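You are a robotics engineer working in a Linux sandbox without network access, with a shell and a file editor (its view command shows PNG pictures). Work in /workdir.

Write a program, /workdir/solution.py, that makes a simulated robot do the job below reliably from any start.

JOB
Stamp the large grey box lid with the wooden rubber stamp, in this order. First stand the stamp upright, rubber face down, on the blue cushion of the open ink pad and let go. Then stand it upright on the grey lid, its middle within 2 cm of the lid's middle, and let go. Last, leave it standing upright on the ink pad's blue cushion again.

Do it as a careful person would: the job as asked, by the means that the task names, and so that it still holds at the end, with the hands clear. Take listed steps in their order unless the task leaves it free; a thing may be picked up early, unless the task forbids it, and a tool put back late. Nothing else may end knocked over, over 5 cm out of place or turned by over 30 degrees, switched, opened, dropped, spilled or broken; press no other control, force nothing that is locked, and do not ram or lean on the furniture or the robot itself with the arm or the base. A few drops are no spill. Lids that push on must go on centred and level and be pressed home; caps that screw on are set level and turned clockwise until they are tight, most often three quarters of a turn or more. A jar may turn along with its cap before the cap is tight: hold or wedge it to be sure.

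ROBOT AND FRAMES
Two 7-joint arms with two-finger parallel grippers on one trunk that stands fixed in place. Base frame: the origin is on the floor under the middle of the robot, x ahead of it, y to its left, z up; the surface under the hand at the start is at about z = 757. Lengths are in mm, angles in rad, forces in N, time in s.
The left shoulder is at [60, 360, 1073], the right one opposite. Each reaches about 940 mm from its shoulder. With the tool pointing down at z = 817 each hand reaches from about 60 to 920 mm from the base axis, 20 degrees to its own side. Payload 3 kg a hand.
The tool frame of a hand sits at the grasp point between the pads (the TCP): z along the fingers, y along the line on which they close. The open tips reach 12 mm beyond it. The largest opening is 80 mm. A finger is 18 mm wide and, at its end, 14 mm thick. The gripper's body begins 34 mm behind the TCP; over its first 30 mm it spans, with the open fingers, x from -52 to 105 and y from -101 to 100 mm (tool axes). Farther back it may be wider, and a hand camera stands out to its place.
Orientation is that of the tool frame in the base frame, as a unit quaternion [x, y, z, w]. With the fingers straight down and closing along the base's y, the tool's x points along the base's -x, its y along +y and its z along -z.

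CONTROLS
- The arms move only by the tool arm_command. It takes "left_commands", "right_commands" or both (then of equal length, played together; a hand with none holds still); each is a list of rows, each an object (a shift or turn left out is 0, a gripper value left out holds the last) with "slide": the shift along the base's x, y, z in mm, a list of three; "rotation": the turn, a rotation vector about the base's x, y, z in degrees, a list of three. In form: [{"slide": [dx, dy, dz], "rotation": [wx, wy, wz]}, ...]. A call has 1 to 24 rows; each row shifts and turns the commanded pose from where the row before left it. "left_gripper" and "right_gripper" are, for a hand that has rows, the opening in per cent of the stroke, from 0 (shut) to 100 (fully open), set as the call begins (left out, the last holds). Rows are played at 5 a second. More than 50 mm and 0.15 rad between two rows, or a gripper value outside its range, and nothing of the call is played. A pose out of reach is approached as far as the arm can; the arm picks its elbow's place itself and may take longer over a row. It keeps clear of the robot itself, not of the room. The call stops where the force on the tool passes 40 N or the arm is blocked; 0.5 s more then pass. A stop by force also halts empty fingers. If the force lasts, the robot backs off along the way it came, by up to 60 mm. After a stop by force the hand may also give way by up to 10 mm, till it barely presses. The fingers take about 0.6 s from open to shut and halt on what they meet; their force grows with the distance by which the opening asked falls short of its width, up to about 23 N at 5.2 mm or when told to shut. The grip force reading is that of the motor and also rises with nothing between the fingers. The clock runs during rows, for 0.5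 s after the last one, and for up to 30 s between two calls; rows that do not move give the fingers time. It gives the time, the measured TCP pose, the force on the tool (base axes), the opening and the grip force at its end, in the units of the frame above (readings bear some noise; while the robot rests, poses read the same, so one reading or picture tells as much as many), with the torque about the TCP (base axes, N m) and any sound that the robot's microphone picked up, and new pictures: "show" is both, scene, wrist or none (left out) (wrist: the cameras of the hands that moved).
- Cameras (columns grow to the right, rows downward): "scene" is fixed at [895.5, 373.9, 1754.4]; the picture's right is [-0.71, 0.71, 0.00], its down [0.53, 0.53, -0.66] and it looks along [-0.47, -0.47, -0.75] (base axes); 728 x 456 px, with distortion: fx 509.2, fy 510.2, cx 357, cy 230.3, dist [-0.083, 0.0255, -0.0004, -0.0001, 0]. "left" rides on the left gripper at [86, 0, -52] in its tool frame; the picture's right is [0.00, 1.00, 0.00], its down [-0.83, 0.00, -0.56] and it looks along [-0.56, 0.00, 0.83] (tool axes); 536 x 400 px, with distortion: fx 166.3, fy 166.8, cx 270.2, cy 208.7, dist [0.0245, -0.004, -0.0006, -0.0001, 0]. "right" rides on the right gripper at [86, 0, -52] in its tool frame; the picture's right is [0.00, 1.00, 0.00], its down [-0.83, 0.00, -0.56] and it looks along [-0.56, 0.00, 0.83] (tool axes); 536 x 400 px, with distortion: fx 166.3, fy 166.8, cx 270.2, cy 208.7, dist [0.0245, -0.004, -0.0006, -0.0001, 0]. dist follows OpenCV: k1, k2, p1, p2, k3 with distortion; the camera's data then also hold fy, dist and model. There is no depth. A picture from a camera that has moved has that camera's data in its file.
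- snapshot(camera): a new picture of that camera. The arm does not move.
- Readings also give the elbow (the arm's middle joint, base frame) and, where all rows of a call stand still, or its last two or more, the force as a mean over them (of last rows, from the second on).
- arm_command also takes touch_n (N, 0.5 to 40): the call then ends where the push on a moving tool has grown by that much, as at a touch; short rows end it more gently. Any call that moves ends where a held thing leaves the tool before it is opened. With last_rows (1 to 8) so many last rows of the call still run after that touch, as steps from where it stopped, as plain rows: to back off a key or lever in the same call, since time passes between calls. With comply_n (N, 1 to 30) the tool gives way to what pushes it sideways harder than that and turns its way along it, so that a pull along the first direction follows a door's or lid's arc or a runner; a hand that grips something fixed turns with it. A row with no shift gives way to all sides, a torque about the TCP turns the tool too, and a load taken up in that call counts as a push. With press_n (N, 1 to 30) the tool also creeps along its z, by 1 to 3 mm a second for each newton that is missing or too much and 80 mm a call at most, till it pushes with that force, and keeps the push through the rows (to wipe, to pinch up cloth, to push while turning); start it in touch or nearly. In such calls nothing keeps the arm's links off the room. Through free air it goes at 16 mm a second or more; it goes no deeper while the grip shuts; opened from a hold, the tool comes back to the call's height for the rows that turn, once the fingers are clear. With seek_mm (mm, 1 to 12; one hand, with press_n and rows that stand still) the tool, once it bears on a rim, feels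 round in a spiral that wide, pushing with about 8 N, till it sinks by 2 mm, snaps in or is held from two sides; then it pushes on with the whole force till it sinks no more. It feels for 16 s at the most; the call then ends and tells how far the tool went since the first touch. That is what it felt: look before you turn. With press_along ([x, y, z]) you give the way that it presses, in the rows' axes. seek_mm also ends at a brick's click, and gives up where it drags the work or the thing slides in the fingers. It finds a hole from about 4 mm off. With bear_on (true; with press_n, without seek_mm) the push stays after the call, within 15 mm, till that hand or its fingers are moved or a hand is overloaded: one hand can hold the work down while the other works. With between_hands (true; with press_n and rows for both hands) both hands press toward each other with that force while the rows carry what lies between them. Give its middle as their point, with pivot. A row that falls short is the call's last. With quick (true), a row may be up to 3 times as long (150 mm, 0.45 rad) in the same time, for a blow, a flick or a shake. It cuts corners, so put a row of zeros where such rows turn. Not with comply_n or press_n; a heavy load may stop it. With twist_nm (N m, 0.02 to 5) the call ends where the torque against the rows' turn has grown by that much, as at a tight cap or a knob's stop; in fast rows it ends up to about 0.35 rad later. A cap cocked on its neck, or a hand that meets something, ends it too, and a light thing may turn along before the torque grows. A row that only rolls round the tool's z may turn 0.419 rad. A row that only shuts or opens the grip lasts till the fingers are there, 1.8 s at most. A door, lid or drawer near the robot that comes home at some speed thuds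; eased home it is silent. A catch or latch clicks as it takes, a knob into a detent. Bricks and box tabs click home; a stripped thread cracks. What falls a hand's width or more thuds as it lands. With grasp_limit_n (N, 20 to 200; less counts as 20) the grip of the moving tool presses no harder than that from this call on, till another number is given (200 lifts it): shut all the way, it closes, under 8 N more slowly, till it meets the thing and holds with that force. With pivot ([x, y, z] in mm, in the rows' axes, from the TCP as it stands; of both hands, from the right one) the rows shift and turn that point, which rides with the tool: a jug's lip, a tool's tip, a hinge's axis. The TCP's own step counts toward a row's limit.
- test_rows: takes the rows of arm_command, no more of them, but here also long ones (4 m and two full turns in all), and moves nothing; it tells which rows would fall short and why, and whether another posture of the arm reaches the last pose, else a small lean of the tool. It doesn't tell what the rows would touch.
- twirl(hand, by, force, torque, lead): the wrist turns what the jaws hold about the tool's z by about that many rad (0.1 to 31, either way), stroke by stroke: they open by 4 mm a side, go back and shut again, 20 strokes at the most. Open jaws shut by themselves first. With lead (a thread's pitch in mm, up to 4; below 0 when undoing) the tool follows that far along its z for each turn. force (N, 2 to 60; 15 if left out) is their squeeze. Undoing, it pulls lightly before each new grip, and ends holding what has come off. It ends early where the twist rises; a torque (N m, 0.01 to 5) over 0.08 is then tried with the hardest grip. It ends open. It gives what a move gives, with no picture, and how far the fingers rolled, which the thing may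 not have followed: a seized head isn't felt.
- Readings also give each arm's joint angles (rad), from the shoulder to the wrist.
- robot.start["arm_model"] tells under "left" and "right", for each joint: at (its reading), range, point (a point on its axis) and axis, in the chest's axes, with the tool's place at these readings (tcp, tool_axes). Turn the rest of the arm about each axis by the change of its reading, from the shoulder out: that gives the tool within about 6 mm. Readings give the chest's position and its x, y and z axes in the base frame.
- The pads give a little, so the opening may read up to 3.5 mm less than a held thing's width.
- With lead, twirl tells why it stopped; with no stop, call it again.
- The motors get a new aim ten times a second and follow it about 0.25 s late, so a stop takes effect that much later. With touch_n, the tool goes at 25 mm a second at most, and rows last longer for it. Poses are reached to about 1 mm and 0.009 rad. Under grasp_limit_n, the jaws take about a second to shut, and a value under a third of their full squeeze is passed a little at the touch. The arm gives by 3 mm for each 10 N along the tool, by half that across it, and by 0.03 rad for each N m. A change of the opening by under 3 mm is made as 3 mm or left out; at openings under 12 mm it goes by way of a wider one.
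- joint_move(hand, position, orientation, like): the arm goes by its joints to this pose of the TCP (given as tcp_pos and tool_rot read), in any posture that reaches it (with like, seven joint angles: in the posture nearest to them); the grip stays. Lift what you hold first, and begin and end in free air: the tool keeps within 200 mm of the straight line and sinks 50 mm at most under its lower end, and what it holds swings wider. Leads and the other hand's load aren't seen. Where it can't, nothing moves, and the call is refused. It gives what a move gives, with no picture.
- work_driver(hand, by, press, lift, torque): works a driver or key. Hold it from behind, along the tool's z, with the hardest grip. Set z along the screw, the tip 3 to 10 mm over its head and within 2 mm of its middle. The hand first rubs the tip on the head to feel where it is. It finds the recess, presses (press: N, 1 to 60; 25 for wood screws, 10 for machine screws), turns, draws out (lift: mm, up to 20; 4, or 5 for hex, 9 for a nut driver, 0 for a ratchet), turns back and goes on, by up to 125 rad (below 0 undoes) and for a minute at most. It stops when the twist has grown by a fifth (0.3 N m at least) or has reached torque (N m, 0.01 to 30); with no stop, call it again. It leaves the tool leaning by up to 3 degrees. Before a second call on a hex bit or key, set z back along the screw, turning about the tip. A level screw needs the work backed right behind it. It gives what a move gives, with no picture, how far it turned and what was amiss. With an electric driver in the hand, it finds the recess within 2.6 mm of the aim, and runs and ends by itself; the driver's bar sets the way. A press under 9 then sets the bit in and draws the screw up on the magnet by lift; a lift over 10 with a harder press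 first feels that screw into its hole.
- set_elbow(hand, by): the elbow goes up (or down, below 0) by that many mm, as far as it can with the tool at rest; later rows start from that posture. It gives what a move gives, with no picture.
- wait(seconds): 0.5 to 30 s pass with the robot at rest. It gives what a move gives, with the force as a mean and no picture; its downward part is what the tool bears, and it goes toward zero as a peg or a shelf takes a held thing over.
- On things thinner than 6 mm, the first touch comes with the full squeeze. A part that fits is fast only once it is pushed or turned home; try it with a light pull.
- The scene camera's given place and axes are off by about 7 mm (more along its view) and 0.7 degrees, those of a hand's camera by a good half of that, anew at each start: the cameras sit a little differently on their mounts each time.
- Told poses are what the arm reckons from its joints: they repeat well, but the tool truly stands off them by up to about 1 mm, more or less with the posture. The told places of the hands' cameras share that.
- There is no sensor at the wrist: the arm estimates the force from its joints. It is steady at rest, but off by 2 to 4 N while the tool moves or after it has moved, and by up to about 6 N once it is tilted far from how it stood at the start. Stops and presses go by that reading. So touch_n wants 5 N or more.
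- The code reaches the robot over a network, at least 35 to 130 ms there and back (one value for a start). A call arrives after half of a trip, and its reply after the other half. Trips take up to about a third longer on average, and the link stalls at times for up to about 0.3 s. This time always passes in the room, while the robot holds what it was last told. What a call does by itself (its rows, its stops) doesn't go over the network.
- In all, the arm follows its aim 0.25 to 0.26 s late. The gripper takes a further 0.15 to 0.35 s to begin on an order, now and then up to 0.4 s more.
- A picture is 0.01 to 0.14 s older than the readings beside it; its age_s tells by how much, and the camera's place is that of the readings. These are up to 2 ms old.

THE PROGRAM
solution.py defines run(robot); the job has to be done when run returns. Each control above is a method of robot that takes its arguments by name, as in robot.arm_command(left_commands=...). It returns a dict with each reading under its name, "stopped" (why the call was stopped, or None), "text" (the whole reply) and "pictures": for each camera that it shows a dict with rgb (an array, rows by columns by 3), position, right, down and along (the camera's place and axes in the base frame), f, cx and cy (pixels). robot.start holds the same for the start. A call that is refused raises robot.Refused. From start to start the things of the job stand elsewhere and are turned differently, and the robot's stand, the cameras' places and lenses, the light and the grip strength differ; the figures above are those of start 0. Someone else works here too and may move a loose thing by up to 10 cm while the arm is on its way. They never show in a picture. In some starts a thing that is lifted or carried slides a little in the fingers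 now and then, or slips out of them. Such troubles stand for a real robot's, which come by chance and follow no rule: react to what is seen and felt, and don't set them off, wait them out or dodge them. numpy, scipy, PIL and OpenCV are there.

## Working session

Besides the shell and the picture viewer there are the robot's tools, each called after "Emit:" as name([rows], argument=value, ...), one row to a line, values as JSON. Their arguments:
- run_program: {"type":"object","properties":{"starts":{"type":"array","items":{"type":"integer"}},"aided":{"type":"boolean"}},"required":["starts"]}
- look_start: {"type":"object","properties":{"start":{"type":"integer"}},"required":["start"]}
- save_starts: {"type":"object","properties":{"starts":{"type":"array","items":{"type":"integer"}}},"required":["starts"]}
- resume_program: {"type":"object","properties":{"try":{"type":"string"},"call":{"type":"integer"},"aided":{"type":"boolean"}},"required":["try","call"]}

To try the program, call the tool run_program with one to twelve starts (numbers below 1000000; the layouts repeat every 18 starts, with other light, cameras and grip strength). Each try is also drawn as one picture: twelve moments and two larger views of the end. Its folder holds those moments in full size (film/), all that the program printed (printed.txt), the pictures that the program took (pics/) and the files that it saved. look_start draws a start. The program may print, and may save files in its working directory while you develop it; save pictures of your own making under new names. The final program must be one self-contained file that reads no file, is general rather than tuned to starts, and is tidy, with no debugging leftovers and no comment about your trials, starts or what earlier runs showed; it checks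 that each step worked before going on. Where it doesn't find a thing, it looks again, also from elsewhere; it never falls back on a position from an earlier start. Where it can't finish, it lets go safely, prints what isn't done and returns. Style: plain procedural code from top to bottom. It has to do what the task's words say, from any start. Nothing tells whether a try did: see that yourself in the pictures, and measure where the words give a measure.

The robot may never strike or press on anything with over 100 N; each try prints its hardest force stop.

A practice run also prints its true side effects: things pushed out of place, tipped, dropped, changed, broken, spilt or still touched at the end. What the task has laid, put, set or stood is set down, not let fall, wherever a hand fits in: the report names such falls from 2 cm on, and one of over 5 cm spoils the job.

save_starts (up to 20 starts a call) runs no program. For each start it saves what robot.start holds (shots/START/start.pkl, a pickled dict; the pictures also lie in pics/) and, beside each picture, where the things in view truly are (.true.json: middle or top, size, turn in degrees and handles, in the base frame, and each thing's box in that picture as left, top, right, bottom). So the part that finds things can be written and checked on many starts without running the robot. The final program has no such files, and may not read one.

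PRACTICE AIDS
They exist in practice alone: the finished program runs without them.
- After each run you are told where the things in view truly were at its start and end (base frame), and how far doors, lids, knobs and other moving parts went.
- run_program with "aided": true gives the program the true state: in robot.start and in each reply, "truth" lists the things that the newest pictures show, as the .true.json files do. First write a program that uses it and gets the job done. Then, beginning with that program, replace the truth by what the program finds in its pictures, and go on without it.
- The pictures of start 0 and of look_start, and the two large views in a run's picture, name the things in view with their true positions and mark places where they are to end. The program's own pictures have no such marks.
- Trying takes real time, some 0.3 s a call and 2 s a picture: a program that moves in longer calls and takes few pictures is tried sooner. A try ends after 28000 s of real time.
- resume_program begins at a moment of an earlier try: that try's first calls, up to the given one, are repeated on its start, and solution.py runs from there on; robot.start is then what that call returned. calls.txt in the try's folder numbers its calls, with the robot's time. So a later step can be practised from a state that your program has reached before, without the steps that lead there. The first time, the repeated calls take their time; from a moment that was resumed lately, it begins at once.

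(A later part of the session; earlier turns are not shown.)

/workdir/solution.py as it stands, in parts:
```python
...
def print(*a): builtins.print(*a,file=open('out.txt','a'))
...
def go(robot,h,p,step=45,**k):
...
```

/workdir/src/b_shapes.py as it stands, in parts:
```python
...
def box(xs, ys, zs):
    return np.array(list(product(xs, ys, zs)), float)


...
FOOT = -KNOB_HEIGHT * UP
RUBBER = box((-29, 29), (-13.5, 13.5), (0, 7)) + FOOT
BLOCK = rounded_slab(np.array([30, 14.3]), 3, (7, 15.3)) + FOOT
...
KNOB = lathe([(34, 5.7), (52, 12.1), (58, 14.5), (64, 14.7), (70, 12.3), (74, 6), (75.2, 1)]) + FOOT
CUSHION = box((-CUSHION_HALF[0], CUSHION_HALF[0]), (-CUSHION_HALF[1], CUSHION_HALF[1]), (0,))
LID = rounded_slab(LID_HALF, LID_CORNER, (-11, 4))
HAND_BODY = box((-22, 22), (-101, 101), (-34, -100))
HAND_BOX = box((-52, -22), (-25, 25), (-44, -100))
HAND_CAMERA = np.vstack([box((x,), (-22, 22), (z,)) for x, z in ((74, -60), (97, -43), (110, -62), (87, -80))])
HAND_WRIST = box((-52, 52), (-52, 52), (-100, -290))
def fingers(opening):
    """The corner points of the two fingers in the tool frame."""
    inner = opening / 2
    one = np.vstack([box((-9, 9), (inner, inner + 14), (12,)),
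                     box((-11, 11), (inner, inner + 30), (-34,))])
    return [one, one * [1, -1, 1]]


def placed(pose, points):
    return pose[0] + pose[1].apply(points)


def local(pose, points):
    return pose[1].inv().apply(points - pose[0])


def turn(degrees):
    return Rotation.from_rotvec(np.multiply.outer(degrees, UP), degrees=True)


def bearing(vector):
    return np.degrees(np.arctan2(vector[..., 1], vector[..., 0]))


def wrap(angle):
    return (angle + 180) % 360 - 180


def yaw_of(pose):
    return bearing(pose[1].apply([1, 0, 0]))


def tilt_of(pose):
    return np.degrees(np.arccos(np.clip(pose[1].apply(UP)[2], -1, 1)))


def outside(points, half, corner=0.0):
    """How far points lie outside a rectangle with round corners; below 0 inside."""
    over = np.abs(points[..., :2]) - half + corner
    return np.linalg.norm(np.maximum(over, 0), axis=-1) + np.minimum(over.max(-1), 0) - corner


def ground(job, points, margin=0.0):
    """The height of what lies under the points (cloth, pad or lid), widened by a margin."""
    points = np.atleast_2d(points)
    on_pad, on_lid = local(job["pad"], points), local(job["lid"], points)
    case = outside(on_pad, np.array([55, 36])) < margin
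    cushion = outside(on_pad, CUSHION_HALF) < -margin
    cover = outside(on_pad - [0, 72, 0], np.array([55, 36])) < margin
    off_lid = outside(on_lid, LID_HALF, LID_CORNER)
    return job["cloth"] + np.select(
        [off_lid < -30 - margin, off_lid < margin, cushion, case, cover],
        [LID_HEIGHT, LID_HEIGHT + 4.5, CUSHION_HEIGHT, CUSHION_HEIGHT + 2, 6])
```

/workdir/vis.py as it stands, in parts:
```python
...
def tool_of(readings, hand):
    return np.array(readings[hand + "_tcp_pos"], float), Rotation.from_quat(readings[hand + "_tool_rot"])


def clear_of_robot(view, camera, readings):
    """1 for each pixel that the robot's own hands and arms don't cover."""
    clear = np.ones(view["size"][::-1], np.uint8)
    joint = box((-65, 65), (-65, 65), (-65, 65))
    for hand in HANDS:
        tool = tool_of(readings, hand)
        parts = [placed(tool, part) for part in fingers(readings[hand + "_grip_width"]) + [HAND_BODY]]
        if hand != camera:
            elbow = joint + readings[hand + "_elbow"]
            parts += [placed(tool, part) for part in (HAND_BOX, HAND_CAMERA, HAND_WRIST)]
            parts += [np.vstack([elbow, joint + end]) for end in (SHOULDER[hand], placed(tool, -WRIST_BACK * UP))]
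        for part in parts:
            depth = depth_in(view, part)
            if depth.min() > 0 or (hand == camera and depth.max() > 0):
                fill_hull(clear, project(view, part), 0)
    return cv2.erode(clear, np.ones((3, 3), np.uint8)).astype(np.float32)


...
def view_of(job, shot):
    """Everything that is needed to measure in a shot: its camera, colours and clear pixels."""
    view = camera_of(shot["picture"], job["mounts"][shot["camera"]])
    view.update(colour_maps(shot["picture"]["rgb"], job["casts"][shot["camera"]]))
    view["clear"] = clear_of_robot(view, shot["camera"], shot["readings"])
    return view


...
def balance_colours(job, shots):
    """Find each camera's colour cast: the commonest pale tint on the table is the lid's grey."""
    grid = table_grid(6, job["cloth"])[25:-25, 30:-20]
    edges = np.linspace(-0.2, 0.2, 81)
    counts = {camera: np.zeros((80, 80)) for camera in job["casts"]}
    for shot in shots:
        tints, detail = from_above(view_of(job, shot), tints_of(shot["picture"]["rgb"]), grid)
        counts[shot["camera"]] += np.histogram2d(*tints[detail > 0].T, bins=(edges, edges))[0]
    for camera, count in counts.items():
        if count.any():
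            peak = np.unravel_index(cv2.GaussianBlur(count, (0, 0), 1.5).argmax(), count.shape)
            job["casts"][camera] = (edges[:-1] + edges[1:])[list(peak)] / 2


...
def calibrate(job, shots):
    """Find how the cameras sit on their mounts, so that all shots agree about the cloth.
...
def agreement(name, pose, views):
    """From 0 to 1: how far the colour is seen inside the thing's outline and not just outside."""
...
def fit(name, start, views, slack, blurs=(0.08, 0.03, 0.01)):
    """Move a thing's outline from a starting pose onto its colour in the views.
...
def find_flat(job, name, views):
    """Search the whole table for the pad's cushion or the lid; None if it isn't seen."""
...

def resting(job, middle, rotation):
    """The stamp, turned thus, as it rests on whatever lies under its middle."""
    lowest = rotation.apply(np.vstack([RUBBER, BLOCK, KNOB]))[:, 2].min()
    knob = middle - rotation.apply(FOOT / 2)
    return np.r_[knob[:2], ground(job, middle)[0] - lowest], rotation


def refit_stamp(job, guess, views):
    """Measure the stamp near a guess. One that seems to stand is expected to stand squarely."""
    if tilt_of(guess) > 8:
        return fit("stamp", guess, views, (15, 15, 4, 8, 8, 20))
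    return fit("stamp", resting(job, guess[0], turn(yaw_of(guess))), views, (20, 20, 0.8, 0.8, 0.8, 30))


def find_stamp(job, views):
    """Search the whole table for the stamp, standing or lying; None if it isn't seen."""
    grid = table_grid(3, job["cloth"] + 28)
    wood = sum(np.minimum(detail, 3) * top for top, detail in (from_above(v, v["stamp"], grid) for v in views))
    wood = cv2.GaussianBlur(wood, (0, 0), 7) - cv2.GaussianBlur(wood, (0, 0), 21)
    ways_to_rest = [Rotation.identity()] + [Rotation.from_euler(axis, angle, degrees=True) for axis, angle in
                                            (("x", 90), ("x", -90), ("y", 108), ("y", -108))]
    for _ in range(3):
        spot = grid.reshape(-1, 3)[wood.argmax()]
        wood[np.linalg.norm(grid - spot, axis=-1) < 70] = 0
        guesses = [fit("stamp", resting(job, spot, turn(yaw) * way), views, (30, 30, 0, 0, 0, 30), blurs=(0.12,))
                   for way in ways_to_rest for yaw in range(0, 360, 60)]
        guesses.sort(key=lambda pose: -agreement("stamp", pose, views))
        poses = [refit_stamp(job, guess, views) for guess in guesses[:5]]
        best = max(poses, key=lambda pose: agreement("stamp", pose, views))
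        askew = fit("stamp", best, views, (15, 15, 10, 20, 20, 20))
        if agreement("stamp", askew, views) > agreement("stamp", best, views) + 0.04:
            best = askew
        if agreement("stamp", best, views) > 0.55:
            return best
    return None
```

Emit:
run_program(starts=[0], aided=true)

```text
start 0: the program ran to its end; ended at 81 s after 50 calls; force stops 0; side effects: none; picture: runs/007_start0/film.png
truly, at the start (base frame, mm): rubber stamp middle [676.0, -395.0, 799.0], turned -90.0 degrees; ink pad top [535.0, -340.0, 774.0], turned 174.0 degrees; box lid middle [559.0, 117.0, 772.0], turned -37.0 degrees; lollipop gift pack middle [422.0, -858.0, 900.0], turned -5.0 degrees; lollipop gift pack middle [422.0, -855.0, 860.0], turned 180.0 degrees; lollipop gift pack middle [422.0, -851.0, 820.0], turned -10.0 degrees; lollipop gift pack middle [422.0, -850.0, 780.0], turned 180.0 degrees; wrapper scrap middle [950.0, -66.0, 760.0], its own corners [[943.0, -56.0, 760.0], [945.0, -78.0, 760.0], [956.0, -77.0, 760.0], [955.0, -55.0, 760.0]], 100% lying open; ink pad middle [532.0, -376.0, 768.0], turned 174.0 degrees; lollipop gift pack middle [692.0, -810.0, 980.0], turned 10.0 degrees
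truly, at the end (base frame, mm): rubber stamp middle [676.0, -395.0, 799.0], turned -90.0 degrees; box lid middle [559.0, 117.0, 772.0], turned -37.0 degrees; wrapper scrap middle [950.0, -66.0, 760.0], its own corners [[943.0, -56.0, 760.0], [945.0, -78.0, 760.0], [956.0, -77.0, 760.0], [955.0, -55.0, 760.0]], 100% lying open; lollipop middle [963.0, -237.0, 776.0], turned 97.0 degrees; part-filled clear bag middle [990.0, -227.0, 782.0]; plate middle [1013.0, -221.0, 777.0], turned -90.0 degrees; lollipop middle [1035.0, -194.0, 774.0], turned 141.0 degrees; lollipop middle [1031.0, -216.0, 769.0], turned 122.0 degrees; lollipop middle [1109.0, -86.0, 764.0], turned 33.0 degrees; ink pad middle [532.0, -376.0, 768.0], turned 174.0 degrees; lollipop middle [1141.0, -103.0, 779.0], turned 84.0 degrees; lollipop middle [1144.0, -88.0, 770.0], turned -68.0 degrees; lollipop middle [1150.0, -145.0, 765.0], turned 94.0 degrees; lollipop middle [1147.0, -313.0, 764.0], turned -25.0 degrees; lollipop middle [1168.0, -222.0, 764.0], turned 69.0 degrees; lollipop middle [1193.0, -66.0, 764.0], turned -47.0 degrees
```

```bash
cd /workdir && cut -c1-420 $(ls -d runs/* | tail -1)/out.txt
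```

```text
{'stopped': None, 'text': 'every row is in reach', 'every row is in reach': '', 'truth': [{'name': 'rubber stamp', 'centre': [676.0, -395.0, 799.0], 'size': [62.0, 32.0, 78.0], 'yaw': -90.0, 'tilt': 0, 'foot_top_z': [760.0, 838.0], 'handles': [[676.0, -395.0, 821.0]]}, {'name': 'ink pad', 'top': [535.0, -340.0, 774.0], 'size': [96.0, 58.0], 'yaw': 174.0}, {'name': 'box lid', 'centre': [559.0, 117.0, 772.0], 'size': [
15 45 [ 7.799e+02 -1.485e+02  7.926e+02  1.500e+01  4.500e+01  1.000e-01] stopped in row 15 (right hand): the force on the tool changed by as much as was asked; the commanded pose now lies on the row's line, as far along as the tool got [-0.188, 1.025, 0.463, 1.48, -2.128, 0.166, 1.721] [369.9, -381.2, 1174.0] [-0.14, -0.13, -0.21]
{'stopped': None, 'text': 'every row is in reach', 'every row is in reach': '', 'truth': [{'name': 'rubber stamp', 'centre': [676.0, -395.0, 799.0], 'size': [62.0, 32.0, 78.0], 'yaw': -90.0, 'tilt': 0, 'foot_top_z': [760.0, 838.0], 'handles': [[676.0, -395.0, 821.0]]}, {'name': 'ink pad', 'top': [535.0, -340.0, 774.0], 'size': [96.0, 58.0], 'yaw': 174.0}, {'name': 'box lid', 'centre': [559.0, 117.0, 772.0], 'size': [
15 52 [ 7.796e+02 -1.512e+02  8.039e+02  1.510e+01  5.170e+01 -3.000e-01] stopped in row 13 (right hand): the force on the tool changed by as much as was asked; the commanded pose now lies on the row's line, as far along as the tool got [-0.459, 1.15, 0.817, 1.571, -2.456, 0.382, 1.74] [366.0, -444.1, 1150.1] [0.04, -0.04, -0.23]
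{'stopped': None, 'text': 'every row is in reach', 'every row is in reach': '', 'truth': [{'name': 'rubber stamp', 'centre': [676.0, -395.0, 799.0], 'size': [62.0, 32.0, 78.0], 'yaw': -90.0, 'tilt': 0, 'foot_top_z': [760.0, 838.0], 'handles': [[676.0, -395.0, 821.0]]}, {'name': 'ink pad', 'top': [535.0, -340.0, 774.0], 'size': [96.0, 58.0], 'yaw': 174.0}, {'name': 'box lid', 'centre': [559.0, 117.0, 772.0], 'size': [
15 58 [ 7.801e+02 -1.500e+02  8.144e+02  1.460e+01  5.770e+01  3.000e-01] stopped in row 12 (right hand): the force on the tool changed by as much as was asked; the commanded pose now lies on the row's line, as far along as the tool got [-0.621, 1.311, 1.028, 1.635, -2.667, 0.513, 1.691] [357.9, -486.1, 1113.1] [0.06, 0.06, -0.16]
{'stopped': None, 'text': 'every row is in reach', 'every row is in reach': '', 'truth': [{'name': 'rubber stamp', 'centre': [676.0, -395.0, 799.0], 'size': [62.0, 32.0, 78.0], 'yaw': -90.0, 'tilt': 0, 'foot_top_z': [760.0, 838.0], 'handles': [[676.0, -395.0, 821.0]]}, {'name': 'ink pad', 'top': [535.0, -340.0, 774.0], 'size': [96.0, 58.0], 'yaw': 174.0}, {'name': 'box lid', 'centre': [559.0, 117.0, 772.0], 'size': [
105 -55 [ 7.799e+02 -1.498e+02  7.763e+02  1.048e+02 -5.500e+01 -1.000e-01] stopped in row 19 (right hand): the force on the tool changed by as much as was asked; the commanded pose now lies on the row's line, as far along as the tool got [0.251, 1.4, 0.581, 0.789, -1.491, 1.618, -0.925] [362.2, -235.9, 1059.0] [0.17, -0.03, 0.04]
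{'stopped': None, 'text': 'every row is in reach', 'every row is in reach': '', 'truth': [{'name': 'rubber stamp', 'centre': [676.0, -395.0, 799.0], 'size': [62.0, 32.0, 78.0], 'yaw': -90.0, 'tilt': 0, 'foot_top_z': [760.0, 838.0], 'handles': [[676.0, -395.0, 821.0]]}, {'name': 'ink pad', 'top': [535.0, -340.0, 774.0], 'size': [96.0, 58.0], 'yaw': 174.0}, {'name': 'box lid', 'centre': [559.0, 117.0, 772.0], 'size': [
105 -62 [ 7.802e+02 -1.496e+02  7.838e+02  1.053e+02 -6.160e+01  2.000e-01] stopped in row 17 (right hand): the force on the tool changed by as much as was asked; the commanded pose now lies on the row's line, as far along as the tool got [0.333, 1.452, 0.508, 0.677, -1.513, 1.677, -0.962] [350.8, -216.9, 1039.0] [0.17, -0.03, -0.13]
{'stopped': None, 'text': 'right hand would fall short: row 6 (row 6: the arm is stretched; short by 12.0 mm and 0.0 rad; no clear posture reaches the last pose from here; it does with the tool turned by [0.052, -0.175, 0.489] rad about the base axes)', 'right hand would fall short': 'row 6 (row 6: the arm is stretched; short by 12.0 mm and 0.0 rad; no clear posture reaches the last pose from here; it does with the t
105 -70 [ 777.6 -150.1  793.1  107.   -69.7    1.9] stopped in row 15 (right hand): the force on the tool changed by as much as was asked; the commanded pose now lies on the row's line, as far along as the tool got [0.501, 1.573, 0.19, 0.435, -1.319, 1.702, -1.065] [330.0, -195.1, 991.9] [0.26, 0.07, 0.06]
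{'stopped': None, 'text': 'every row is in reach', 'every row is in reach': '', 'truth': [{'name': 'rubber stamp', 'centre': [676.0, -395.0, 799.0], 'size': [62.0, 32.0, 78.0], 'yaw': -90.0, 'tilt': 0, 'foot_top_z': [760.0, 838.0], 'handles': [[676.0, -395.0, 821.0]]}, {'name': 'ink pad', 'top': [535.0, -340.0, 774.0], 'size': [96.0, 58.0], 'yaw': 174.0}, {'name': 'box lid', 'centre': [559.0, 117.0, 772.0], 'size': [
190 -45 [ 7.801e+02 -1.498e+02  7.743e+02  1.900e+02 -4.510e+01 -1.000e-01] stopped in row 20 (right hand): the force on the tool changed by as much as was asked; the commanded pose now lies on the row's line, as far along as the tool got [-0.024, 1.005, 0.278, 1.447, -2.152, 0.155, -1.183] [370.2, -345.0, 1175.8] [0.0, -0.15, -0.03]
{'stopped': None, 'text': 'every row is in reach', 'every row is in reach': '', 'truth': [{'name': 'rubber stamp', 'centre': [676.0, -395.0, 799.0], 'size': [62.0, 32.0, 78.0], 'yaw': -90.0, 'tilt': 0, 'foot_top_z': [760.0, 838.0], 'handles': [[676.0, -395.0, 821.0]]}, {'name': 'ink pad', 'top': [535.0, -340.0, 774.0], 'size': [96.0, 58.0], 'yaw': 174.0}, {'name': 'box lid', 'centre': [559.0, 117.0, 772.0], 'size': [
190 -55 [ 7.798e+02 -1.494e+02  7.762e+02  1.903e+02 -5.500e+01  5.000e-01] stopped in row 19 (right hand): the force on the tool changed by as much as was asked; the commanded pose now lies on the row's line, as far along as the tool got [-0.122, 1.009, 0.44, 1.515, -2.627, 0.358, -0.824] [368.8, -362.9, 1177.9] [-0.04, -0.13, -0.05]
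{'stopped': None, 'text': 'every row is in reach', 'every row is in reach': '', 'truth': [{'name': 'rubber stamp', 'centre': [676.0, -395.0, 799.0], 'size': [62.0, 32.0, 78.0], 'yaw': -90.0, 'tilt': 0, 'foot_top_z': [760.0, 838.0], 'handles': [[676.0, -395.0, 821.0]]}, {'name': 'ink pad', 'top': [535.0, -340.0, 774.0], 'size': [96.0, 58.0], 'yaw': 174.0}, {'name': 'box lid', 'centre': [559.0, 117.0, 772.0], 'size': [
190 -62 [ 7.802e+02 -1.492e+02  7.841e+02  1.897e+02 -6.180e+01 -3.000e-01] stopped in row 17 (right hand): the force on the tool changed by as much as was asked; the commanded pose now lies on the row's line, as far along as the tool got [-0.162, 0.995, 0.497, 1.585, -2.822, 0.496, -0.667] [367.0, -370.0, 1184.0] [-0.06, 0.23, -0.12]
```

```bash
cd /workdir && cat > src/a_head.py <<'E'
"""Ink the rubber stamp, stamp the middle of the grey lid, and stand the stamp back on the pad.

Lengths are in mm and angles in degrees. The pose of a thing or of a tool is a
pair (position, Rotation) in the base frame. The stamp's origin is the middle of
its knob, the pad's the middle of its cushion, the lid's the middle of its face.
A stance is a tool pose as six numbers: x, y, z, heading, lean and side lean,
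where a lean above 0 points the fingers along the heading and lowers the camera.
"""
from itertools import combinations, product

import cv2
import numpy as np
from scipy.optimize import least_squares
from scipy.spatial.transform import Rotation

# The robot.
HANDS = ("left", "right")
OTHER = {"left": "right", "right": "left"}
SIDE = {"left": 1, "right": -1}
SHOULDER = {"left": np.array([60.0, 360, 1073]), "right": np.array([60.0, -360, 1073])}
ARM_LENGTH, WRIST_OFFSET, WRIST_BACK = 718.5, 88.0, 207.0
FULL_OPENING = 80.0
FINGERS_DOWN = Rotation.from_quat([0, 1, 0, 0])
UP = np.array([0.0, 0, 1])

# The table and the things. Other goods stand beyond CLUTTER_X and to the right of CLUTTER_Y.
CLOTH_Z = 760.0
TABLE_X, TABLE_Y = (280, 1080), (-640, 640)
CLUTTER_X, CLUTTER_Y = 900.0, -520.0
CUSHION_HALF, CUSHION_HEIGHT = np.array([50.0, 31]), 14.0
CASE_HALF = np.array([55.0, 36])
LID_HALF, LID_CORNER, LID_HEIGHT = np.array([200.0, 150]), 42.0, 19.0
KNOB_HEIGHT = 61.0

# Stances high over the table: to set out from, to watch the other hand from, and to survey from.
READY = {"left": (560, 200, 1080, 0, 0, 0), "right": (560, -250, 1060, 0, 0, 0)}
WATCH = {"left": (450, 600, 1090, -60, 25, 0), "right": (420, -620, 1110, 55, 25, 0)}
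SURVEY = {"left": [READY["left"], (650, 180, 1060, 45, 5, 0), (540, 220, 1000, -15, 25, 0),
                   (600, 330, 1060, -70, 5, 0)],
          "right": [READY["right"], (600, -220, 1040, -45, 5, 0), (560, -260, 970, 10, 25, 0),
                    (600, -370, 1040, 70, 5, 0)]}
TRAVEL_Z = 950.0

# Ways to take the stamp: how far below the knob's middle, how far short of it, the opening, and a cost.
GRIPS = [(13, 0, 60, 0), (0, 0, 44, 15), (0, 6, 40, 30), (31, 0, 30, 40)]
LEANS = (-54, -46, -38, -28, -15, 0, 10, 20, 28, 36, 42, 46, 50)
RELEASE_OPENING = 60.0
CARRY_GAP = 12.0
LID_TOLERANCE = 17.0
TRIES = 10


E
python3 - <<'E'
s=open('src/b_shapes.py').read()
s=s.replace("((74, -60), (97, -43), (110, -62), (87, -80))","((74, -62), (97, -47), (108, -64), (87, -80))")
s=s.replace("np.array([55, 36])","CASE_HALF").replace("[0, 72, 0]","[0, 2 * CASE_HALF[1], 0]")
s=s.replace("CUSHION = box","STAMP = np.vstack([RUBBER, BLOCK, KNOB])\nCUSHION = box")
s=s.replace('''def turn(degrees)''','''def carried(pose, start, end):
    """Where a pose gets to when it rides on something that goes from start to end."""
    return placed(end, local(start, pose[0])), end[1] * start[1].inv() * pose[1]


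def apart(one, other, points):
    """The farthest that any of a thing's points moves between two poses."""
    return np.linalg.norm(placed(one, points) - placed(other, points), axis=-1).max()


def turn(degrees)''')
open('src/b_shapes.py','w').write(s)

s=open('src/c_camera.py').read()
s=s.replace('shot["camera"]','shot["hand"]').replace('def clear_of_robot(view, camera, readings)','def clear_of_robot(view, seeing_hand, readings)').replace('hand != camera','hand != seeing_hand').replace('hand == camera','hand == seeing_hand')
s=s.replace('''    counts = {camera: np.zeros((80, 80)) for camera in job["casts"]}''','''    counts = {hand: np.zeros((80, 80)) for hand in HANDS}''').replace("for camera, count in","for hand, count in").replace('job["casts"][camera]','job["casts"][hand]')
open('src/c_camera.py','w').write(s)

s=open('src/d_find.py').read()
s=s.replace("np.vstack([RUBBER, BLOCK, KNOB])","STAMP")
a=s.index('def refit_stamp');b=s.index('def find_stamp')
s=s[:a]+'''def refit_stamp(job, guess, views):
    """Measure the stamp near a guess. It is taken to stand squarely unless that fits clearly worse."""
    free = fit("stamp", guess, views, (15, 15, 4, 8, 8, 20))
    if tilt_of(free) > 20:
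        return free
    square = fit("stamp", resting(job, free[0], turn(yaw_of(free))), views, (20, 20, 0, 0, 0, 30))
    return free if agreement("stamp", free, views) > agreement("stamp", square, views) + 0.08 else square


'''+s[b:]
s=s.replace('''        askew = fit("stamp", best, views, (15, 15, 10, 20, 20, 20))
        if agreement("stamp", askew, views) > agreement("stamp", best, views) + 0.04:
            best = askew
''','')
s=s.replace('''def resting(job''','''def follow_flat(job, name, views):
    """Note it if the pad or the lid has been moved. Returns whether it is seen where it is then noted."""
    fits = agreement(name, job[name], views)
    if fits > 0.7:
        found = fit(name, job[name], views, (10, 10, 0, 0, 0, 5), blurs=(0.03, 0.01))
    else:
        found = find_flat(job, name, views)
    if found and agreement(name, found, views) > max(0.6, fits + (0.15 if name == "pad" else 0.06)):
        job[name] = found
        return True
    return fits > 0.55


def resting(job''')
open('src/d_find.py','w').write(s)
E
cat > src/e_move.py <<'E'
# ---------------------------------------------------------------- moving and looking

def tool_at(stance):
    return stance[..., :3], Rotation.from_euler("ZYX", stance[..., 3:] * [1, -1, 1], degrees=True) * FINGERS_DOWN


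def easy_heading(hand, position):
    """The heading that lies in the middle of what the wrist can roll to at a position."""
    return bearing(position - SHOULDER[hand]) - 45 * SIDE[hand]


def stance_for(hand, tool):
    angles = (tool[1] * FINGERS_DOWN.inv()).as_euler("ZYX", degrees=True) * [1, -1, 1]
    middle = easy_heading(hand, tool[0])
    angles[..., 0] = middle + wrap(angles[..., 0] - middle)
    return np.concatenate([tool[0], angles], -1)


def stance_now(job, hand):
    return stance_for(hand, tool_of(job["readings"], hand))


def shifted(stance, shift):
    return np.concatenate([stance[..., :3] + shift, stance[..., 3:]], -1)


def backed_off(stance, distance):
    return shifted(stance, -distance * tool_at(stance)[1].apply(UP))


def raised_to(stance, height):
    return shifted(stance, max(0, height - stance[2]) * UP)


def steps(start, end, length, angle=8.0):
    """Even steps from one stance to another, without the first."""
    change = np.subtract(end, start)
    count = np.ceil(max(1, np.linalg.norm(change[:3]) / length, np.abs(change[3:]).sum() / angle))
    return np.linspace(start, end, int(count) + 1)[1:]


def rows_along(stances):
    positions, rotations = tool_at(np.array(stances))
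    turns = (rotations[1:] * rotations[:-1].inv()).as_rotvec(degrees=True)
    return [{"slide": slide.tolist(), "rotation": rotation.tolist()}
            for slide, rotation in zip(np.diff(positions, axis=0), turns)]


def move(job, hand, waypoints, step=45.0, **options):
    """Move a hand through stances. Returns whether it got to the last one."""
    stances = [stance_now(job, hand)]
    for waypoint in waypoints:
        stances.extend(steps(stances[-1], waypoint, step))
    rows = rows_along(stances)
    for first in range(0, len(rows), 24):
        job["readings"] = job["robot"].arm_command(**{hand + "_commands": rows[first:first + 24]}, **options)
        if job["readings"]["stopped"]:
            break
    return np.abs(stance_now(job, hand) - stances[-1]).max() < 4


def set_opening(job, hand, opening):
    job["readings"] = job["robot"].arm_command(**{hand + "_commands": [{}],
                                                  hand + "_gripper": 100 * opening / FULL_OPENING})


def holds(job, hand):
    return 7 < job["readings"][hand + "_grip_width"] < 36 and job["readings"][hand + "_gripper_force"] > 8


def call_hand(job, hand):
    """Bring a hand over the table, after sending the other one aside to watch."""
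    if job["hand"] != hand:
        move(job, OTHER[hand], [READY[OTHER[hand]], WATCH[OTHER[hand]]])
        move(job, hand, [READY[hand]])
        job["hand"] = hand


def shoot(job, hand):
    picture = job["robot"].snapshot(camera=hand)["pictures"][hand]
    return {"hand": hand, "picture": picture, "readings": job["readings"]}


def look(job, hand):
    return view_of(job, shoot(job, hand))


def survey(job):
    """Look over the whole table with both hands, from other places if need be, till all three things are found."""
    for shift in ((0, 0, 0), (70, 30, -20), (-90, -30, 20)):
        for hand in sorted(HANDS, key=lambda hand: hand != job["hand"]):
            move(job, hand, [READY[hand]])
        job["hand"] = None
        shots = []
        for number, hand in product(range(4), HANDS):
            move(job, hand, [shifted(np.array(SURVEY[hand][number]), shift)])
            shots.append(shoot(job, hand))
        if not job["calibrated"]:
            job["calibrated"] = calibrate(job, shots)
            balance_colours(job, shots)
        views = [view_of(job, shot) for shot in shots]
        pad, lid = find_flat(job, "pad", views), find_flat(job, "lid", views)
        if pad and lid:
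            job.update(pad=pad, lid=lid)
            job["stamp"] = find_stamp(job, views)
            if job["stamp"]:
                return True
    return False


def take_stock(job, hand):
    """Draw the empty hand back and find where the things are now. Returns whether they are found."""
    back = backed_off(stance_now(job, hand), 70)
    move(job, hand, [back], step=25)
    views = [look(job, hand)]
    move(job, hand, [raised_to(back, TRAVEL_Z + 40)])
    views += [look(job, hand), look(job, OTHER[hand])]
    for name in ("pad", "lid"):
        follow_flat(job, name, views[1:])
    job["stamp"] = refit_stamp(job, job["stamp"], views[:2])
    if agreement("stamp", job["stamp"], views[1:2]) < 0.7:
        job["stamp"] = find_stamp(job, views[1:])
    return job["stamp"] is not None or survey(job)


E
cat > src/f_plan.py <<'E'
# ---------------------------------------------------------------- planning

def hand_outline(opening):
    return np.vstack(fingers(opening) + [HAND_BODY, HAND_BOX, HAND_CAMERA, HAND_WRIST])


def swept(stances, outline):
    """The points of an outline in the tool frame, at each of the stances."""
    positions, rotations = tool_at(stances)
    return positions[:, None] + outline @ rotations.inv().as_matrix()


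def headroom(job, stances, outline, margin):
    """For each stance and each point of an outline, its height over what lies below."""
    points = swept(stances, outline)
    return points[..., 2] - ground(job, points.reshape(-1, 3), margin).reshape(len(stances), -1)


def hand_room(job, stances, opening):
    """How much lower the hand could go at each stance; only the fingertips may come very close."""
    outline = hand_outline(opening)
    return (headroom(job, stances, outline, 4) - np.where(outline[:, 2] > 0, 1.5, 6)).min(1)


def effort(job, hand, stances):
    """How awkward each stance is for an arm; infinite where it is plainly out of reach."""
    positions, rotations = tool_at(stances)
    pointing = rotations.apply(UP)
    flange = positions - WRIST_BACK * pointing - SHOULDER[hand]
    across = flange - pointing * (flange * pointing).sum(1, keepdims=True)
    wrist = flange - WRIST_OFFSET * across / np.linalg.norm(across, axis=1, keepdims=True)
    stretch = np.linalg.norm(wrist, axis=1)
    roll = stances[:, 3] - easy_heading(hand, positions)
    lean, side_lean = stances[:, 4], stances[:, 5]
    x, y, _ = swept(stances, hand_outline(FULL_OPENING)).T
    crowding = np.maximum(x - CLUTTER_X, CLUTTER_Y - y).max(0).clip(0)
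    cost = (0.5 * np.abs(lean) + 0.2 * (-lean).clip(0) + np.abs(side_lean) + (roll + 45 * SIDE[hand]) ** 2 / 1200
            + 0.4 * (stretch - 670).clip(0) + 0.5 * crowding)
    in_reach = (stretch < ARM_LENGTH) & (np.abs(roll) < 158) & (SHOULDER[hand][2] + wrist[:, 2] > job["cloth"] + 85)
    return np.where(in_reach & (np.abs(lean) < 72), cost, np.inf)


def grasps_of(job, hand, stamp):
    """The ways for a hand to take the stamp by its handle: rows of stance, opening and cost."""
    axis = stamp[1].apply(UP)
    facing = bearing(axis) if tilt_of(stamp) > 10 else yaw_of(stamp)
    angles = box(facing + np.arange(0, 360, 15), LEANS, (0,))
    rotations = tool_at(np.c_[0 * angles, angles])[1]
    skew, slant = np.abs(rotations.inv().apply(axis)[:, 1]), -rotations.apply(UP) @ axis
    grasps = []
    for below, short, opening, cost in GRIPS:
        stances = stance_for(hand, (stamp[0] - below * axis - short * rotations.apply(UP), rotations))
        lift = (-hand_room(job, stances, opening)).clip(0)
        stances[:, 2] += lift
        costs = cost + effort(job, hand, stances) + 2 * lift + 50 * skew
        steepest = 0.35 if below > 20 else 1.1
        usable = np.isfinite(costs) & (lift < 7) & (skew < (0.2 if below else 0.6)) & (-0.4 < slant) & (slant < steepest)
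        grasps.append(np.c_[stances, np.full(len(costs), opening), costs][usable])
    return np.vstack(grasps)


def goals_on(job, hand, target):
    """Poses for the stamp on the pad or the lid, each with a cost.

    At the end of an arm's reach it may be set a little short, and tipped. Crosswise on the pad
    is a last resort, from which it has to be set straight afterwards.
    """
    middle, rotation = job[target]
    inward = turn(bearing(SHOULDER[hand] - middle)).apply([1, 0, 0])
    goals = []
    for yaw, (short, tip) in product(range(0, 360, 10), ((0, 0), (5, 0), (9, 0), (0, 7), (9, 7))):
        tipped = Rotation.from_rotvec(tip * np.cross(UP, inward), degrees=True) * turn(yaw) * rotation
        askew = abs(wrap(2 * yaw)) / 2 * (target == "pad")
        goals.append(((middle + short * inward - tipped.apply(FOOT), tipped),
                      2 * short + 4 * tip + (2 * askew if askew <= 10 else 150 + askew / 10)))
    return goals


def resting_places(job):
    """Poses in which the stamp can wait for a better grip, on bare cloth; an inked one lies on its side."""
    spots = box(range(520, 721, 20), range(-380, 381, 20), (job["cloth"],))
    spots = spots[ground(job, spots, 65) == job["cloth"]]
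    reach = np.max([np.linalg.norm(spots - SHOULDER[hand], axis=1) for hand in HANDS], 0)
    ways = [job["stamp"][1] if tilt_of(job["stamp"]) > 80 else Rotation.from_euler("x", 90, degrees=True)]
    if not job["inked"]:
        ways.insert(0, Rotation.identity())
    return [resting(job, spot, turn(yaw) * way)
            for spot in spots[reach.argsort()[:40:20]] for way in ways for yaw in range(0, 360, 45)]


def pairings(job, hand, stamp, grasps, goals):
    """Grasps with the stances that bring the stamp to a goal, best first: rows of grasp, place, opening, cost."""
    rows = [np.zeros((0, 14))]
    for goal, cost in goals if len(grasps) else []:
        places = stance_for(hand, carried(tool_at(grasps[:, :6]), stamp, goal))
        costs = cost + grasps[:, 7] + effort(job, hand, places) + 0.03 * np.abs(places[:, 3] - grasps[:, 3])
        usable = np.isfinite(costs) & (hand_room(job, places, RELEASE_OPENING) > -2)
        rows.append(np.c_[grasps[:, :6], places, grasps[:, 6], costs][usable])
    rows = np.vstack(rows)
    return rows[rows[:, -1].argsort()]


def carry_route(job, start, end):
    """Stances from over start to over end that keep the stamp and the hand just clear of what lies below."""
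    route = np.vstack([start, steps(start, end, 22)])
    load = local(tool_at(start), placed(job["stamp"], STAMP))
    route[:, 2] += CARRY_GAP - headroom(job, route, np.vstack([load, hand_outline(30)]), 26).min(1)
    return route


def can_reach(job, hand, grasp, place):
    """Ask the robot whether the arm can follow the whole way, from where it is now."""
    stances = [stance_now(job, hand)]
    if not holds(job, hand):
        hover = backed_off(grasp, 100)
        stances += [*np.linspace(stances[0], raised_to(hover, TRAVEL_Z), 7)[1:], hover, grasp]
    route = carry_route(job, grasp, place)
    stances += [*route[np.linspace(0, len(route) - 1, 10).astype(int)], place, backed_off(place, 70)]
    return "every row is in reach" in job["robot"].test_rows(**{hand + "_commands": rows_along(stances)})["text"]


def best_plan(job, grasps, goals):
    """The best pairing that an arm can really follow, with that hand called to work; None if there is none."""
    choices = {hand: pairings(job, hand, job["stamp"], grasps[hand], goals[hand]) for hand in grasps}
    able = [hand for hand in choices if len(choices[hand])]
    for hand in sorted(able, key=lambda hand: choices[hand][0, -1] + 5 * (hand != job["hand"])):
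        call_hand(job, hand)
        rows = choices[hand]
        for _ in range(40):
            grasp, place, opening = rows[0, :6], rows[0, 6:12], rows[0, 12]
            if can_reach(job, hand, grasp, place):
                return {"hand": hand, "grasp": grasp, "place": place, "opening": opening}
            alike = (np.abs(rows[:, :12] - rows[0, :12]) < 2 * [20, 20, 20, 12, 3, 12]).all(1)
            rows[alike, -1] += 25
            rows = rows[1:][rows[1:, -1].argsort()]
            if not len(rows):
                break
    return None


def make_plan(job, target, grasps):
    """Plan to bring the stamp to the target, or else to a resting place from which it can go on there."""
    goals = {hand: goals_on(job, hand, target) for hand in HANDS}
    plan = best_plan(job, grasps, goals)
    for rest in resting_places(job):
        if plan:
            break
        if any(len(pairings(job, hand, job["stamp"], grasps[hand], [(rest, 0)])) for hand in grasps) and any(
                len(pairings(job, hand, rest, grasps_of(job, hand, rest), goals[hand])) for hand in HANDS):
            plan = best_plan(job, grasps, {hand: [(rest, 0)] for hand in HANDS})
    return plan


E
cat > src/g_main.py <<'E'
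# ---------------------------------------------------------------- the job

def pick_up(job, plan):
    """Close in on the stamp, looking on the way, and grip it. Returns whether it is held."""
    hand, expected = plan["hand"], job["stamp"]
    hover = backed_off(plan["grasp"], 100)
    set_opening(job, hand, plan["opening"])
    if not move(job, hand, [raised_to(hover, TRAVEL_Z), hover]):
        return False
    views = []
    for distance, options in ((45, {"step": 20}), (0, {"step": 5, "touch_n": 9}), (None, None)):
        views.append(look(job, hand))
        seen = refit_stamp(job, job["stamp"], views)
        if agreement("stamp", seen, views[-1:]) < 0.6 or apart(seen, expected, STAMP) > 12:
            return False
        if distance is not None:
            job["stamp"] = seen
            grasp = shifted(plan["grasp"], seen[0] - expected[0])
            grasp[2] -= min(0, hand_room(job, grasp[None], plan["opening"])[0])
            if not move(job, hand, [backed_off(grasp, distance)], **options):
                return False
    set_opening(job, hand, 0)
    if not holds(job, hand):
        set_opening(job, hand, max(plan["opening"], min(job["readings"][hand + "_grip_width"] + 15, FULL_OPENING)))
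        return False
    return True


def set_down(job, hand, height):
    """Lower the held stamp till it bears, which is expected with the tool at this height, and let go."""
    tool = tool_of(job["readings"], hand)
    for _ in range(3):
        now = stance_now(job, hand)
        move(job, hand, [shifted(now, (height - 8 - now[2]) * UP)], step=2.5, touch_n=6)
        if stance_now(job, hand)[2] < height + 4 or not holds(job, hand):
            break
    job["stamp"] = carried(job["stamp"], tool, tool_of(job["readings"], hand))
    if holds(job, hand):
        set_opening(job, hand, RELEASE_OPENING)


def set_down_here(job, hand):
    points = placed(job["stamp"], STAMP)
    set_down(job, hand, stance_now(job, hand)[2] - (points[:, 2] - ground(job, points)).min())


def carry(job, plan, target):
    """Carry the stamp low, in stages, checking the grip and the target after each, and set it down."""
    hand = plan["hand"]
    for stage in range(16):
        route = carry_route(job, stance_now(job, hand), plan["place"])
        stretch = route[:7] if stage else route[:1]
        tool = tool_of(job["readings"], hand)
        on_course = move(job, hand, stretch)
        job["stamp"] = carried(job["stamp"], tool, tool_of(job["readings"], hand))
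        if not holds(job, hand):
            return
        views = [look(job, hand), look(job, OTHER[hand])]
        seen = fit("stamp", job["stamp"], views[:1], (6, 6, 10, 8, 8, 15))
        if apart(seen, job["stamp"], RUBBER) > 5 and agreement("stamp", seen, views[:1]) > 0.75:
            job["stamp"], on_course = seen, False
        aimed_at = job[target]
        in_sight = {name: follow_flat(job, name, views) for name in ("pad", "lid")}
        if not on_course or job[target] is not aimed_at:
            plan = make_plan(job, target, {hand: np.r_[stance_now(job, hand), 0, 0][None]})
            if plan is None:
                break
        elif len(stretch) == len(route):
            set_down(job, hand, plan["place"][2])
            return
    set_down_here(job, hand)


def stands_on(job, target):
    """Whether the stamp stands upright with its whole face on the cushion, or on the middle of the lid."""
    corners = local(job[target], placed(job["stamp"], RUBBER))
    if tilt_of(job["stamp"]) > 5 or abs(corners[:, 2].min()) > 6:
        return False
    if target == "pad":
        return outside(corners, CUSHION_HALF).max() < -2
    return np.linalg.norm(corners.mean(0)[:2]) < LID_TOLERANCE


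def stand_on(job, target):
    """Stand the stamp on the pad or the lid and let go. Returns whether it is then seen to stand there."""
    for _ in range(TRIES):
        plan = make_plan(job, target, {hand: grasps_of(job, hand, job["stamp"]) for hand in HANDS})
        if plan and pick_up(job, plan):
            carry(job, plan, target)
        if not (take_stock(job, plan["hand"]) if plan else survey(job)):
            return False
        if stands_on(job, target):
            return True
    return False


def run(robot):
    job = {"robot": robot, "readings": robot.start, "hand": None, "inked": False,
           "calibrated": False, "cloth": CLOTH_Z,
           "mounts": {hand: np.zeros(6) for hand in HANDS}, "casts": {hand: np.zeros(2) for hand in HANDS}}
    to_do = [("pad", "ink the stamp on the pad"), ("lid", "stamp the middle of the lid"),
             ("pad", "leave the stamp standing on the pad")]
    try:
        for hand in HANDS:
            move(job, hand, [raised_to(stance_now(job, hand), 1080)])
        if survey(job):
            while to_do and stand_on(job, to_do[0][0]):
                job["inked"] = True
                to_do.pop(0)
    except robot.Refused as refusal:
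        print("The robot refused a move:", refusal)
    if job["hand"]:
        if holds(job, job["hand"]):
            set_down_here(job, job["hand"])
        move(job, job["hand"], [raised_to(stance_now(job, job["hand"]), TRAVEL_Z), READY[job["hand"]]])
    if to_do:
        print("Not done:", "; ".join(words for _, words in to_do))
E
cat > dev_tail.py <<'E'


# ================= development only
import pickle, time
_LOG=[];_T={}
np.set_printoptions(suppress=True,precision=1,linewidth=200)
def _p(*a):
    with open('out.txt','a') as f: print(*a,file=f)
def _s(p): return 'None' if p is None else '%s y%.0f t%.0f'%(p[0].round(1),yaw_of(p),tilt_of(p))
def _note(r):
    for t in r.get('truth',[]):
        k={'rubber stamp':'stamp','box lid':'lid'}.get(t['name'],'pad' if 'top' in t else None)
        if k: _T[k]=t
def _tr(k='stamp'):
    t=_T.get(k)
    return '' if not t else 'TRUE %s y%.0f t%s'%(t['handles'][0] if k=='stamp' else t.get('top',t.get('centre')),t['yaw'],t.get('tilt'))
def _wrap(name,after):
    f=globals()[name]
    def g(job,*a,**k):
        t0=time.process_time();before=dict(job);r=f(job,*a,**k);_note(job['readings']) if name in('move','set_opening') else 0
        m=after(job,before,r,a,k)
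        if m: _p('%6.1f'%job['readings']['clock'],name,m,'(%.1fs)'%(time.process_time()-t0))
        return r
    globals()[name]=g
def _shot(j,b,r,a,k):
    import sys
    _LOG.append(dict(hand=r['hand'],picture=r['picture'],readings={k:v for k,v in r['readings'].items() if k not in('pictures','truth')},T=dict(_T),
        tag=sys._getframe(3).f_code.co_name if sys._getframe(2).f_code.co_name=='look' else 'survey',job={k:v for k,v in j.items() if k not in('robot','readings')}))
_wrap('shoot',_shot)
_wrap('move',lambda j,b,r,a,k:(j['readings']['stopped'] or not r) and '%s at %s wanted %s F%s %s'%(a[0],stance_now(j,a[0]),np.array(a[1][-1]),j['readings'][a[0]+'_wrist_force'],(j['readings']['stopped'] or 'SHORT').split(':')[-1][:32]))
_wrap('survey',lambda j,b,r,a,k:'%s cal %s pad %s %s lid %s %s stamp %s %s'%(r,j['calibrated'],_s(j.get('pad')),_tr('pad'),_s(j.get('lid')),_tr('lid'),_s(j.get('stamp')),_tr()))
_wrap('follow_flat',lambda j,b,r,a,k:('MOVED %s %s -> %s %s'%(a[0],_s(b[a[0]]),_s(j[a[0]]),_tr(a[0])) if j[a[0]] is not b[a[0]] else '' if r else 'unseen '+a[0]))
_wrap('can_reach',lambda j,b,r,a,k:not r and 'no %s %s %s'%a)
_wrap('make_plan',lambda j,b,r,a,k:'%s %s from %s %s'%(a[0],r and '%s %s -> %s o%d'%tuple(r.values())[:4],_s(j['stamp']),_tr()))
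_wrap('pick_up',lambda j,b,r,a,k:'%s w%.1f f%.0f %s %s'%(r,j['readings'][j['hand']+'_grip_width'],j['readings'][j['hand']+'_gripper_force'],_s(j['stamp']),_tr()))
_wrap('set_down_here',lambda j,b,r,a,k:'!!!')
_wrap('stands_on',lambda j,b,r,a,k:'%s %s %s %s'%(a[0],r,_s(j['stamp']),_tr()))
_run=run
class _R:
    def __init__(s,r): s.r=r
    def __getattr__(s,n): return getattr(s.r,n)
    def snapshot(s,**k):
        r=s.r.snapshot(**k);_note(r);return r
def run(robot):
    _note(robot.start)
    try: _run(_R(robot))
    finally: pickle.dump(_LOG,open('log.pkl','wb'))
E
cat > mk.sh <<'E'
#!/bin/sh
# mk.sh [extra dev files] : builds solution.py (final when no extras)
cd /workdir; cat src/[a-g]_*.py > vis.py; cat vis.py "$@" > solution.py; python3 -c "import solution"
E
chmod +x mk.sh; ./mk.sh dev_tail.py; df -h . | tail -1
```

```text
/dev/vda        252G  2.7G   79G   4% /
```

Emit:
run_program(starts=[0,17,1], aided=true)

```text
start 0: the program ran to its end; ended at 117 s after 110 calls; force stops 0; side effects: none; picture: runs/008_start0/film.png
truly, at the start (base frame, mm): rubber stamp middle [676.0, -395.0, 799.0], turned -90.0 degrees; ink pad top [535.0, -340.0, 774.0], turned 174.0 degrees; box lid middle [559.0, 117.0, 772.0], turned -37.0 degrees; lollipop gift pack middle [422.0, -858.0, 900.0], turned -5.0 degrees; lollipop gift pack middle [422.0, -855.0, 860.0], turned 180.0 degrees; lollipop gift pack middle [422.0, -851.0, 820.0], turned -10.0 degrees; lollipop gift pack middle [422.0, -850.0, 780.0], turned 180.0 degrees; wrapper scrap middle [950.0, -66.0, 760.0], its own corners [[943.0, -56.0, 760.0], [945.0, -78.0, 760.0], [956.0, -77.0, 760.0], [955.0, -55.0, 760.0]], 100% lying open; ink pad middle [532.0, -376.0, 768.0],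 turned 174.0 degrees; lollipop gift pack middle [692.0, -810.0, 980.0], turned 10.0 degrees
truly, at the end (base frame, mm): rubber stamp middle [536.0, -341.0, 813.0], turned -4.0 degrees; ink pad top [535.0, -340.0, 774.0], turned 174.0 degrees; box lid middle [559.0, 117.0, 772.0], turned -37.0 degrees; ink pad middle [532.0, -376.0, 768.0], turned 174.0 degrees

start 17: the program ran to its end; ended at 121 s after 112 calls; force stops 0; side effects: none; picture: runs/008_start17/film.png
truly, at the start (base frame, mm): rubber stamp middle [834.0, -92.0, 799.0], turned -90.0 degrees; ink pad top [797.0, -274.0, 774.0], turned -50.0 degrees; box lid middle [765.0, 224.0, 772.0], turned -73.0 degrees; ink pad middle [825.0, -251.0, 768.0], turned -50.0 degrees
truly, at the end (base frame, mm): rubber stamp middle [796.0, -277.0, 813.0], turned -48.0 degrees; ink pad top [797.0, -274.0, 774.0], turned -50.0 degrees; box lid middle [765.0, 224.0, 772.0], turned -73.0 degrees; ink pad middle [825.0, -251.0, 768.0], turned -50.0 degrees

start 1: the program ran to its end; ended at 121 s after 110 calls; force stops 0; side effects: none; picture: runs/008_start1/film.png
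truly, at the start (base frame, mm): rubber stamp middle [866.0, -79.0, 799.0], turned -90.0 degrees; ink pad top [479.0, -187.0, 774.0], turned 165.0 degrees; box lid middle [574.0, 63.0, 772.0], turned 169.0 degrees; ink pad middle [469.0, -222.0, 768.0], turned 165.0 degrees
truly, at the end (base frame, mm): rubber stamp middle [478.0, -187.0, 813.0], turned -15.0 degrees; ink pad top [479.0, -187.0, 774.0], turned 165.0 degrees; box lid middle [574.0, 63.0, 772.0], turned 169.0 degrees; ink pad middle [469.0, -222.0, 768.0], turned 165.0 degrees
```

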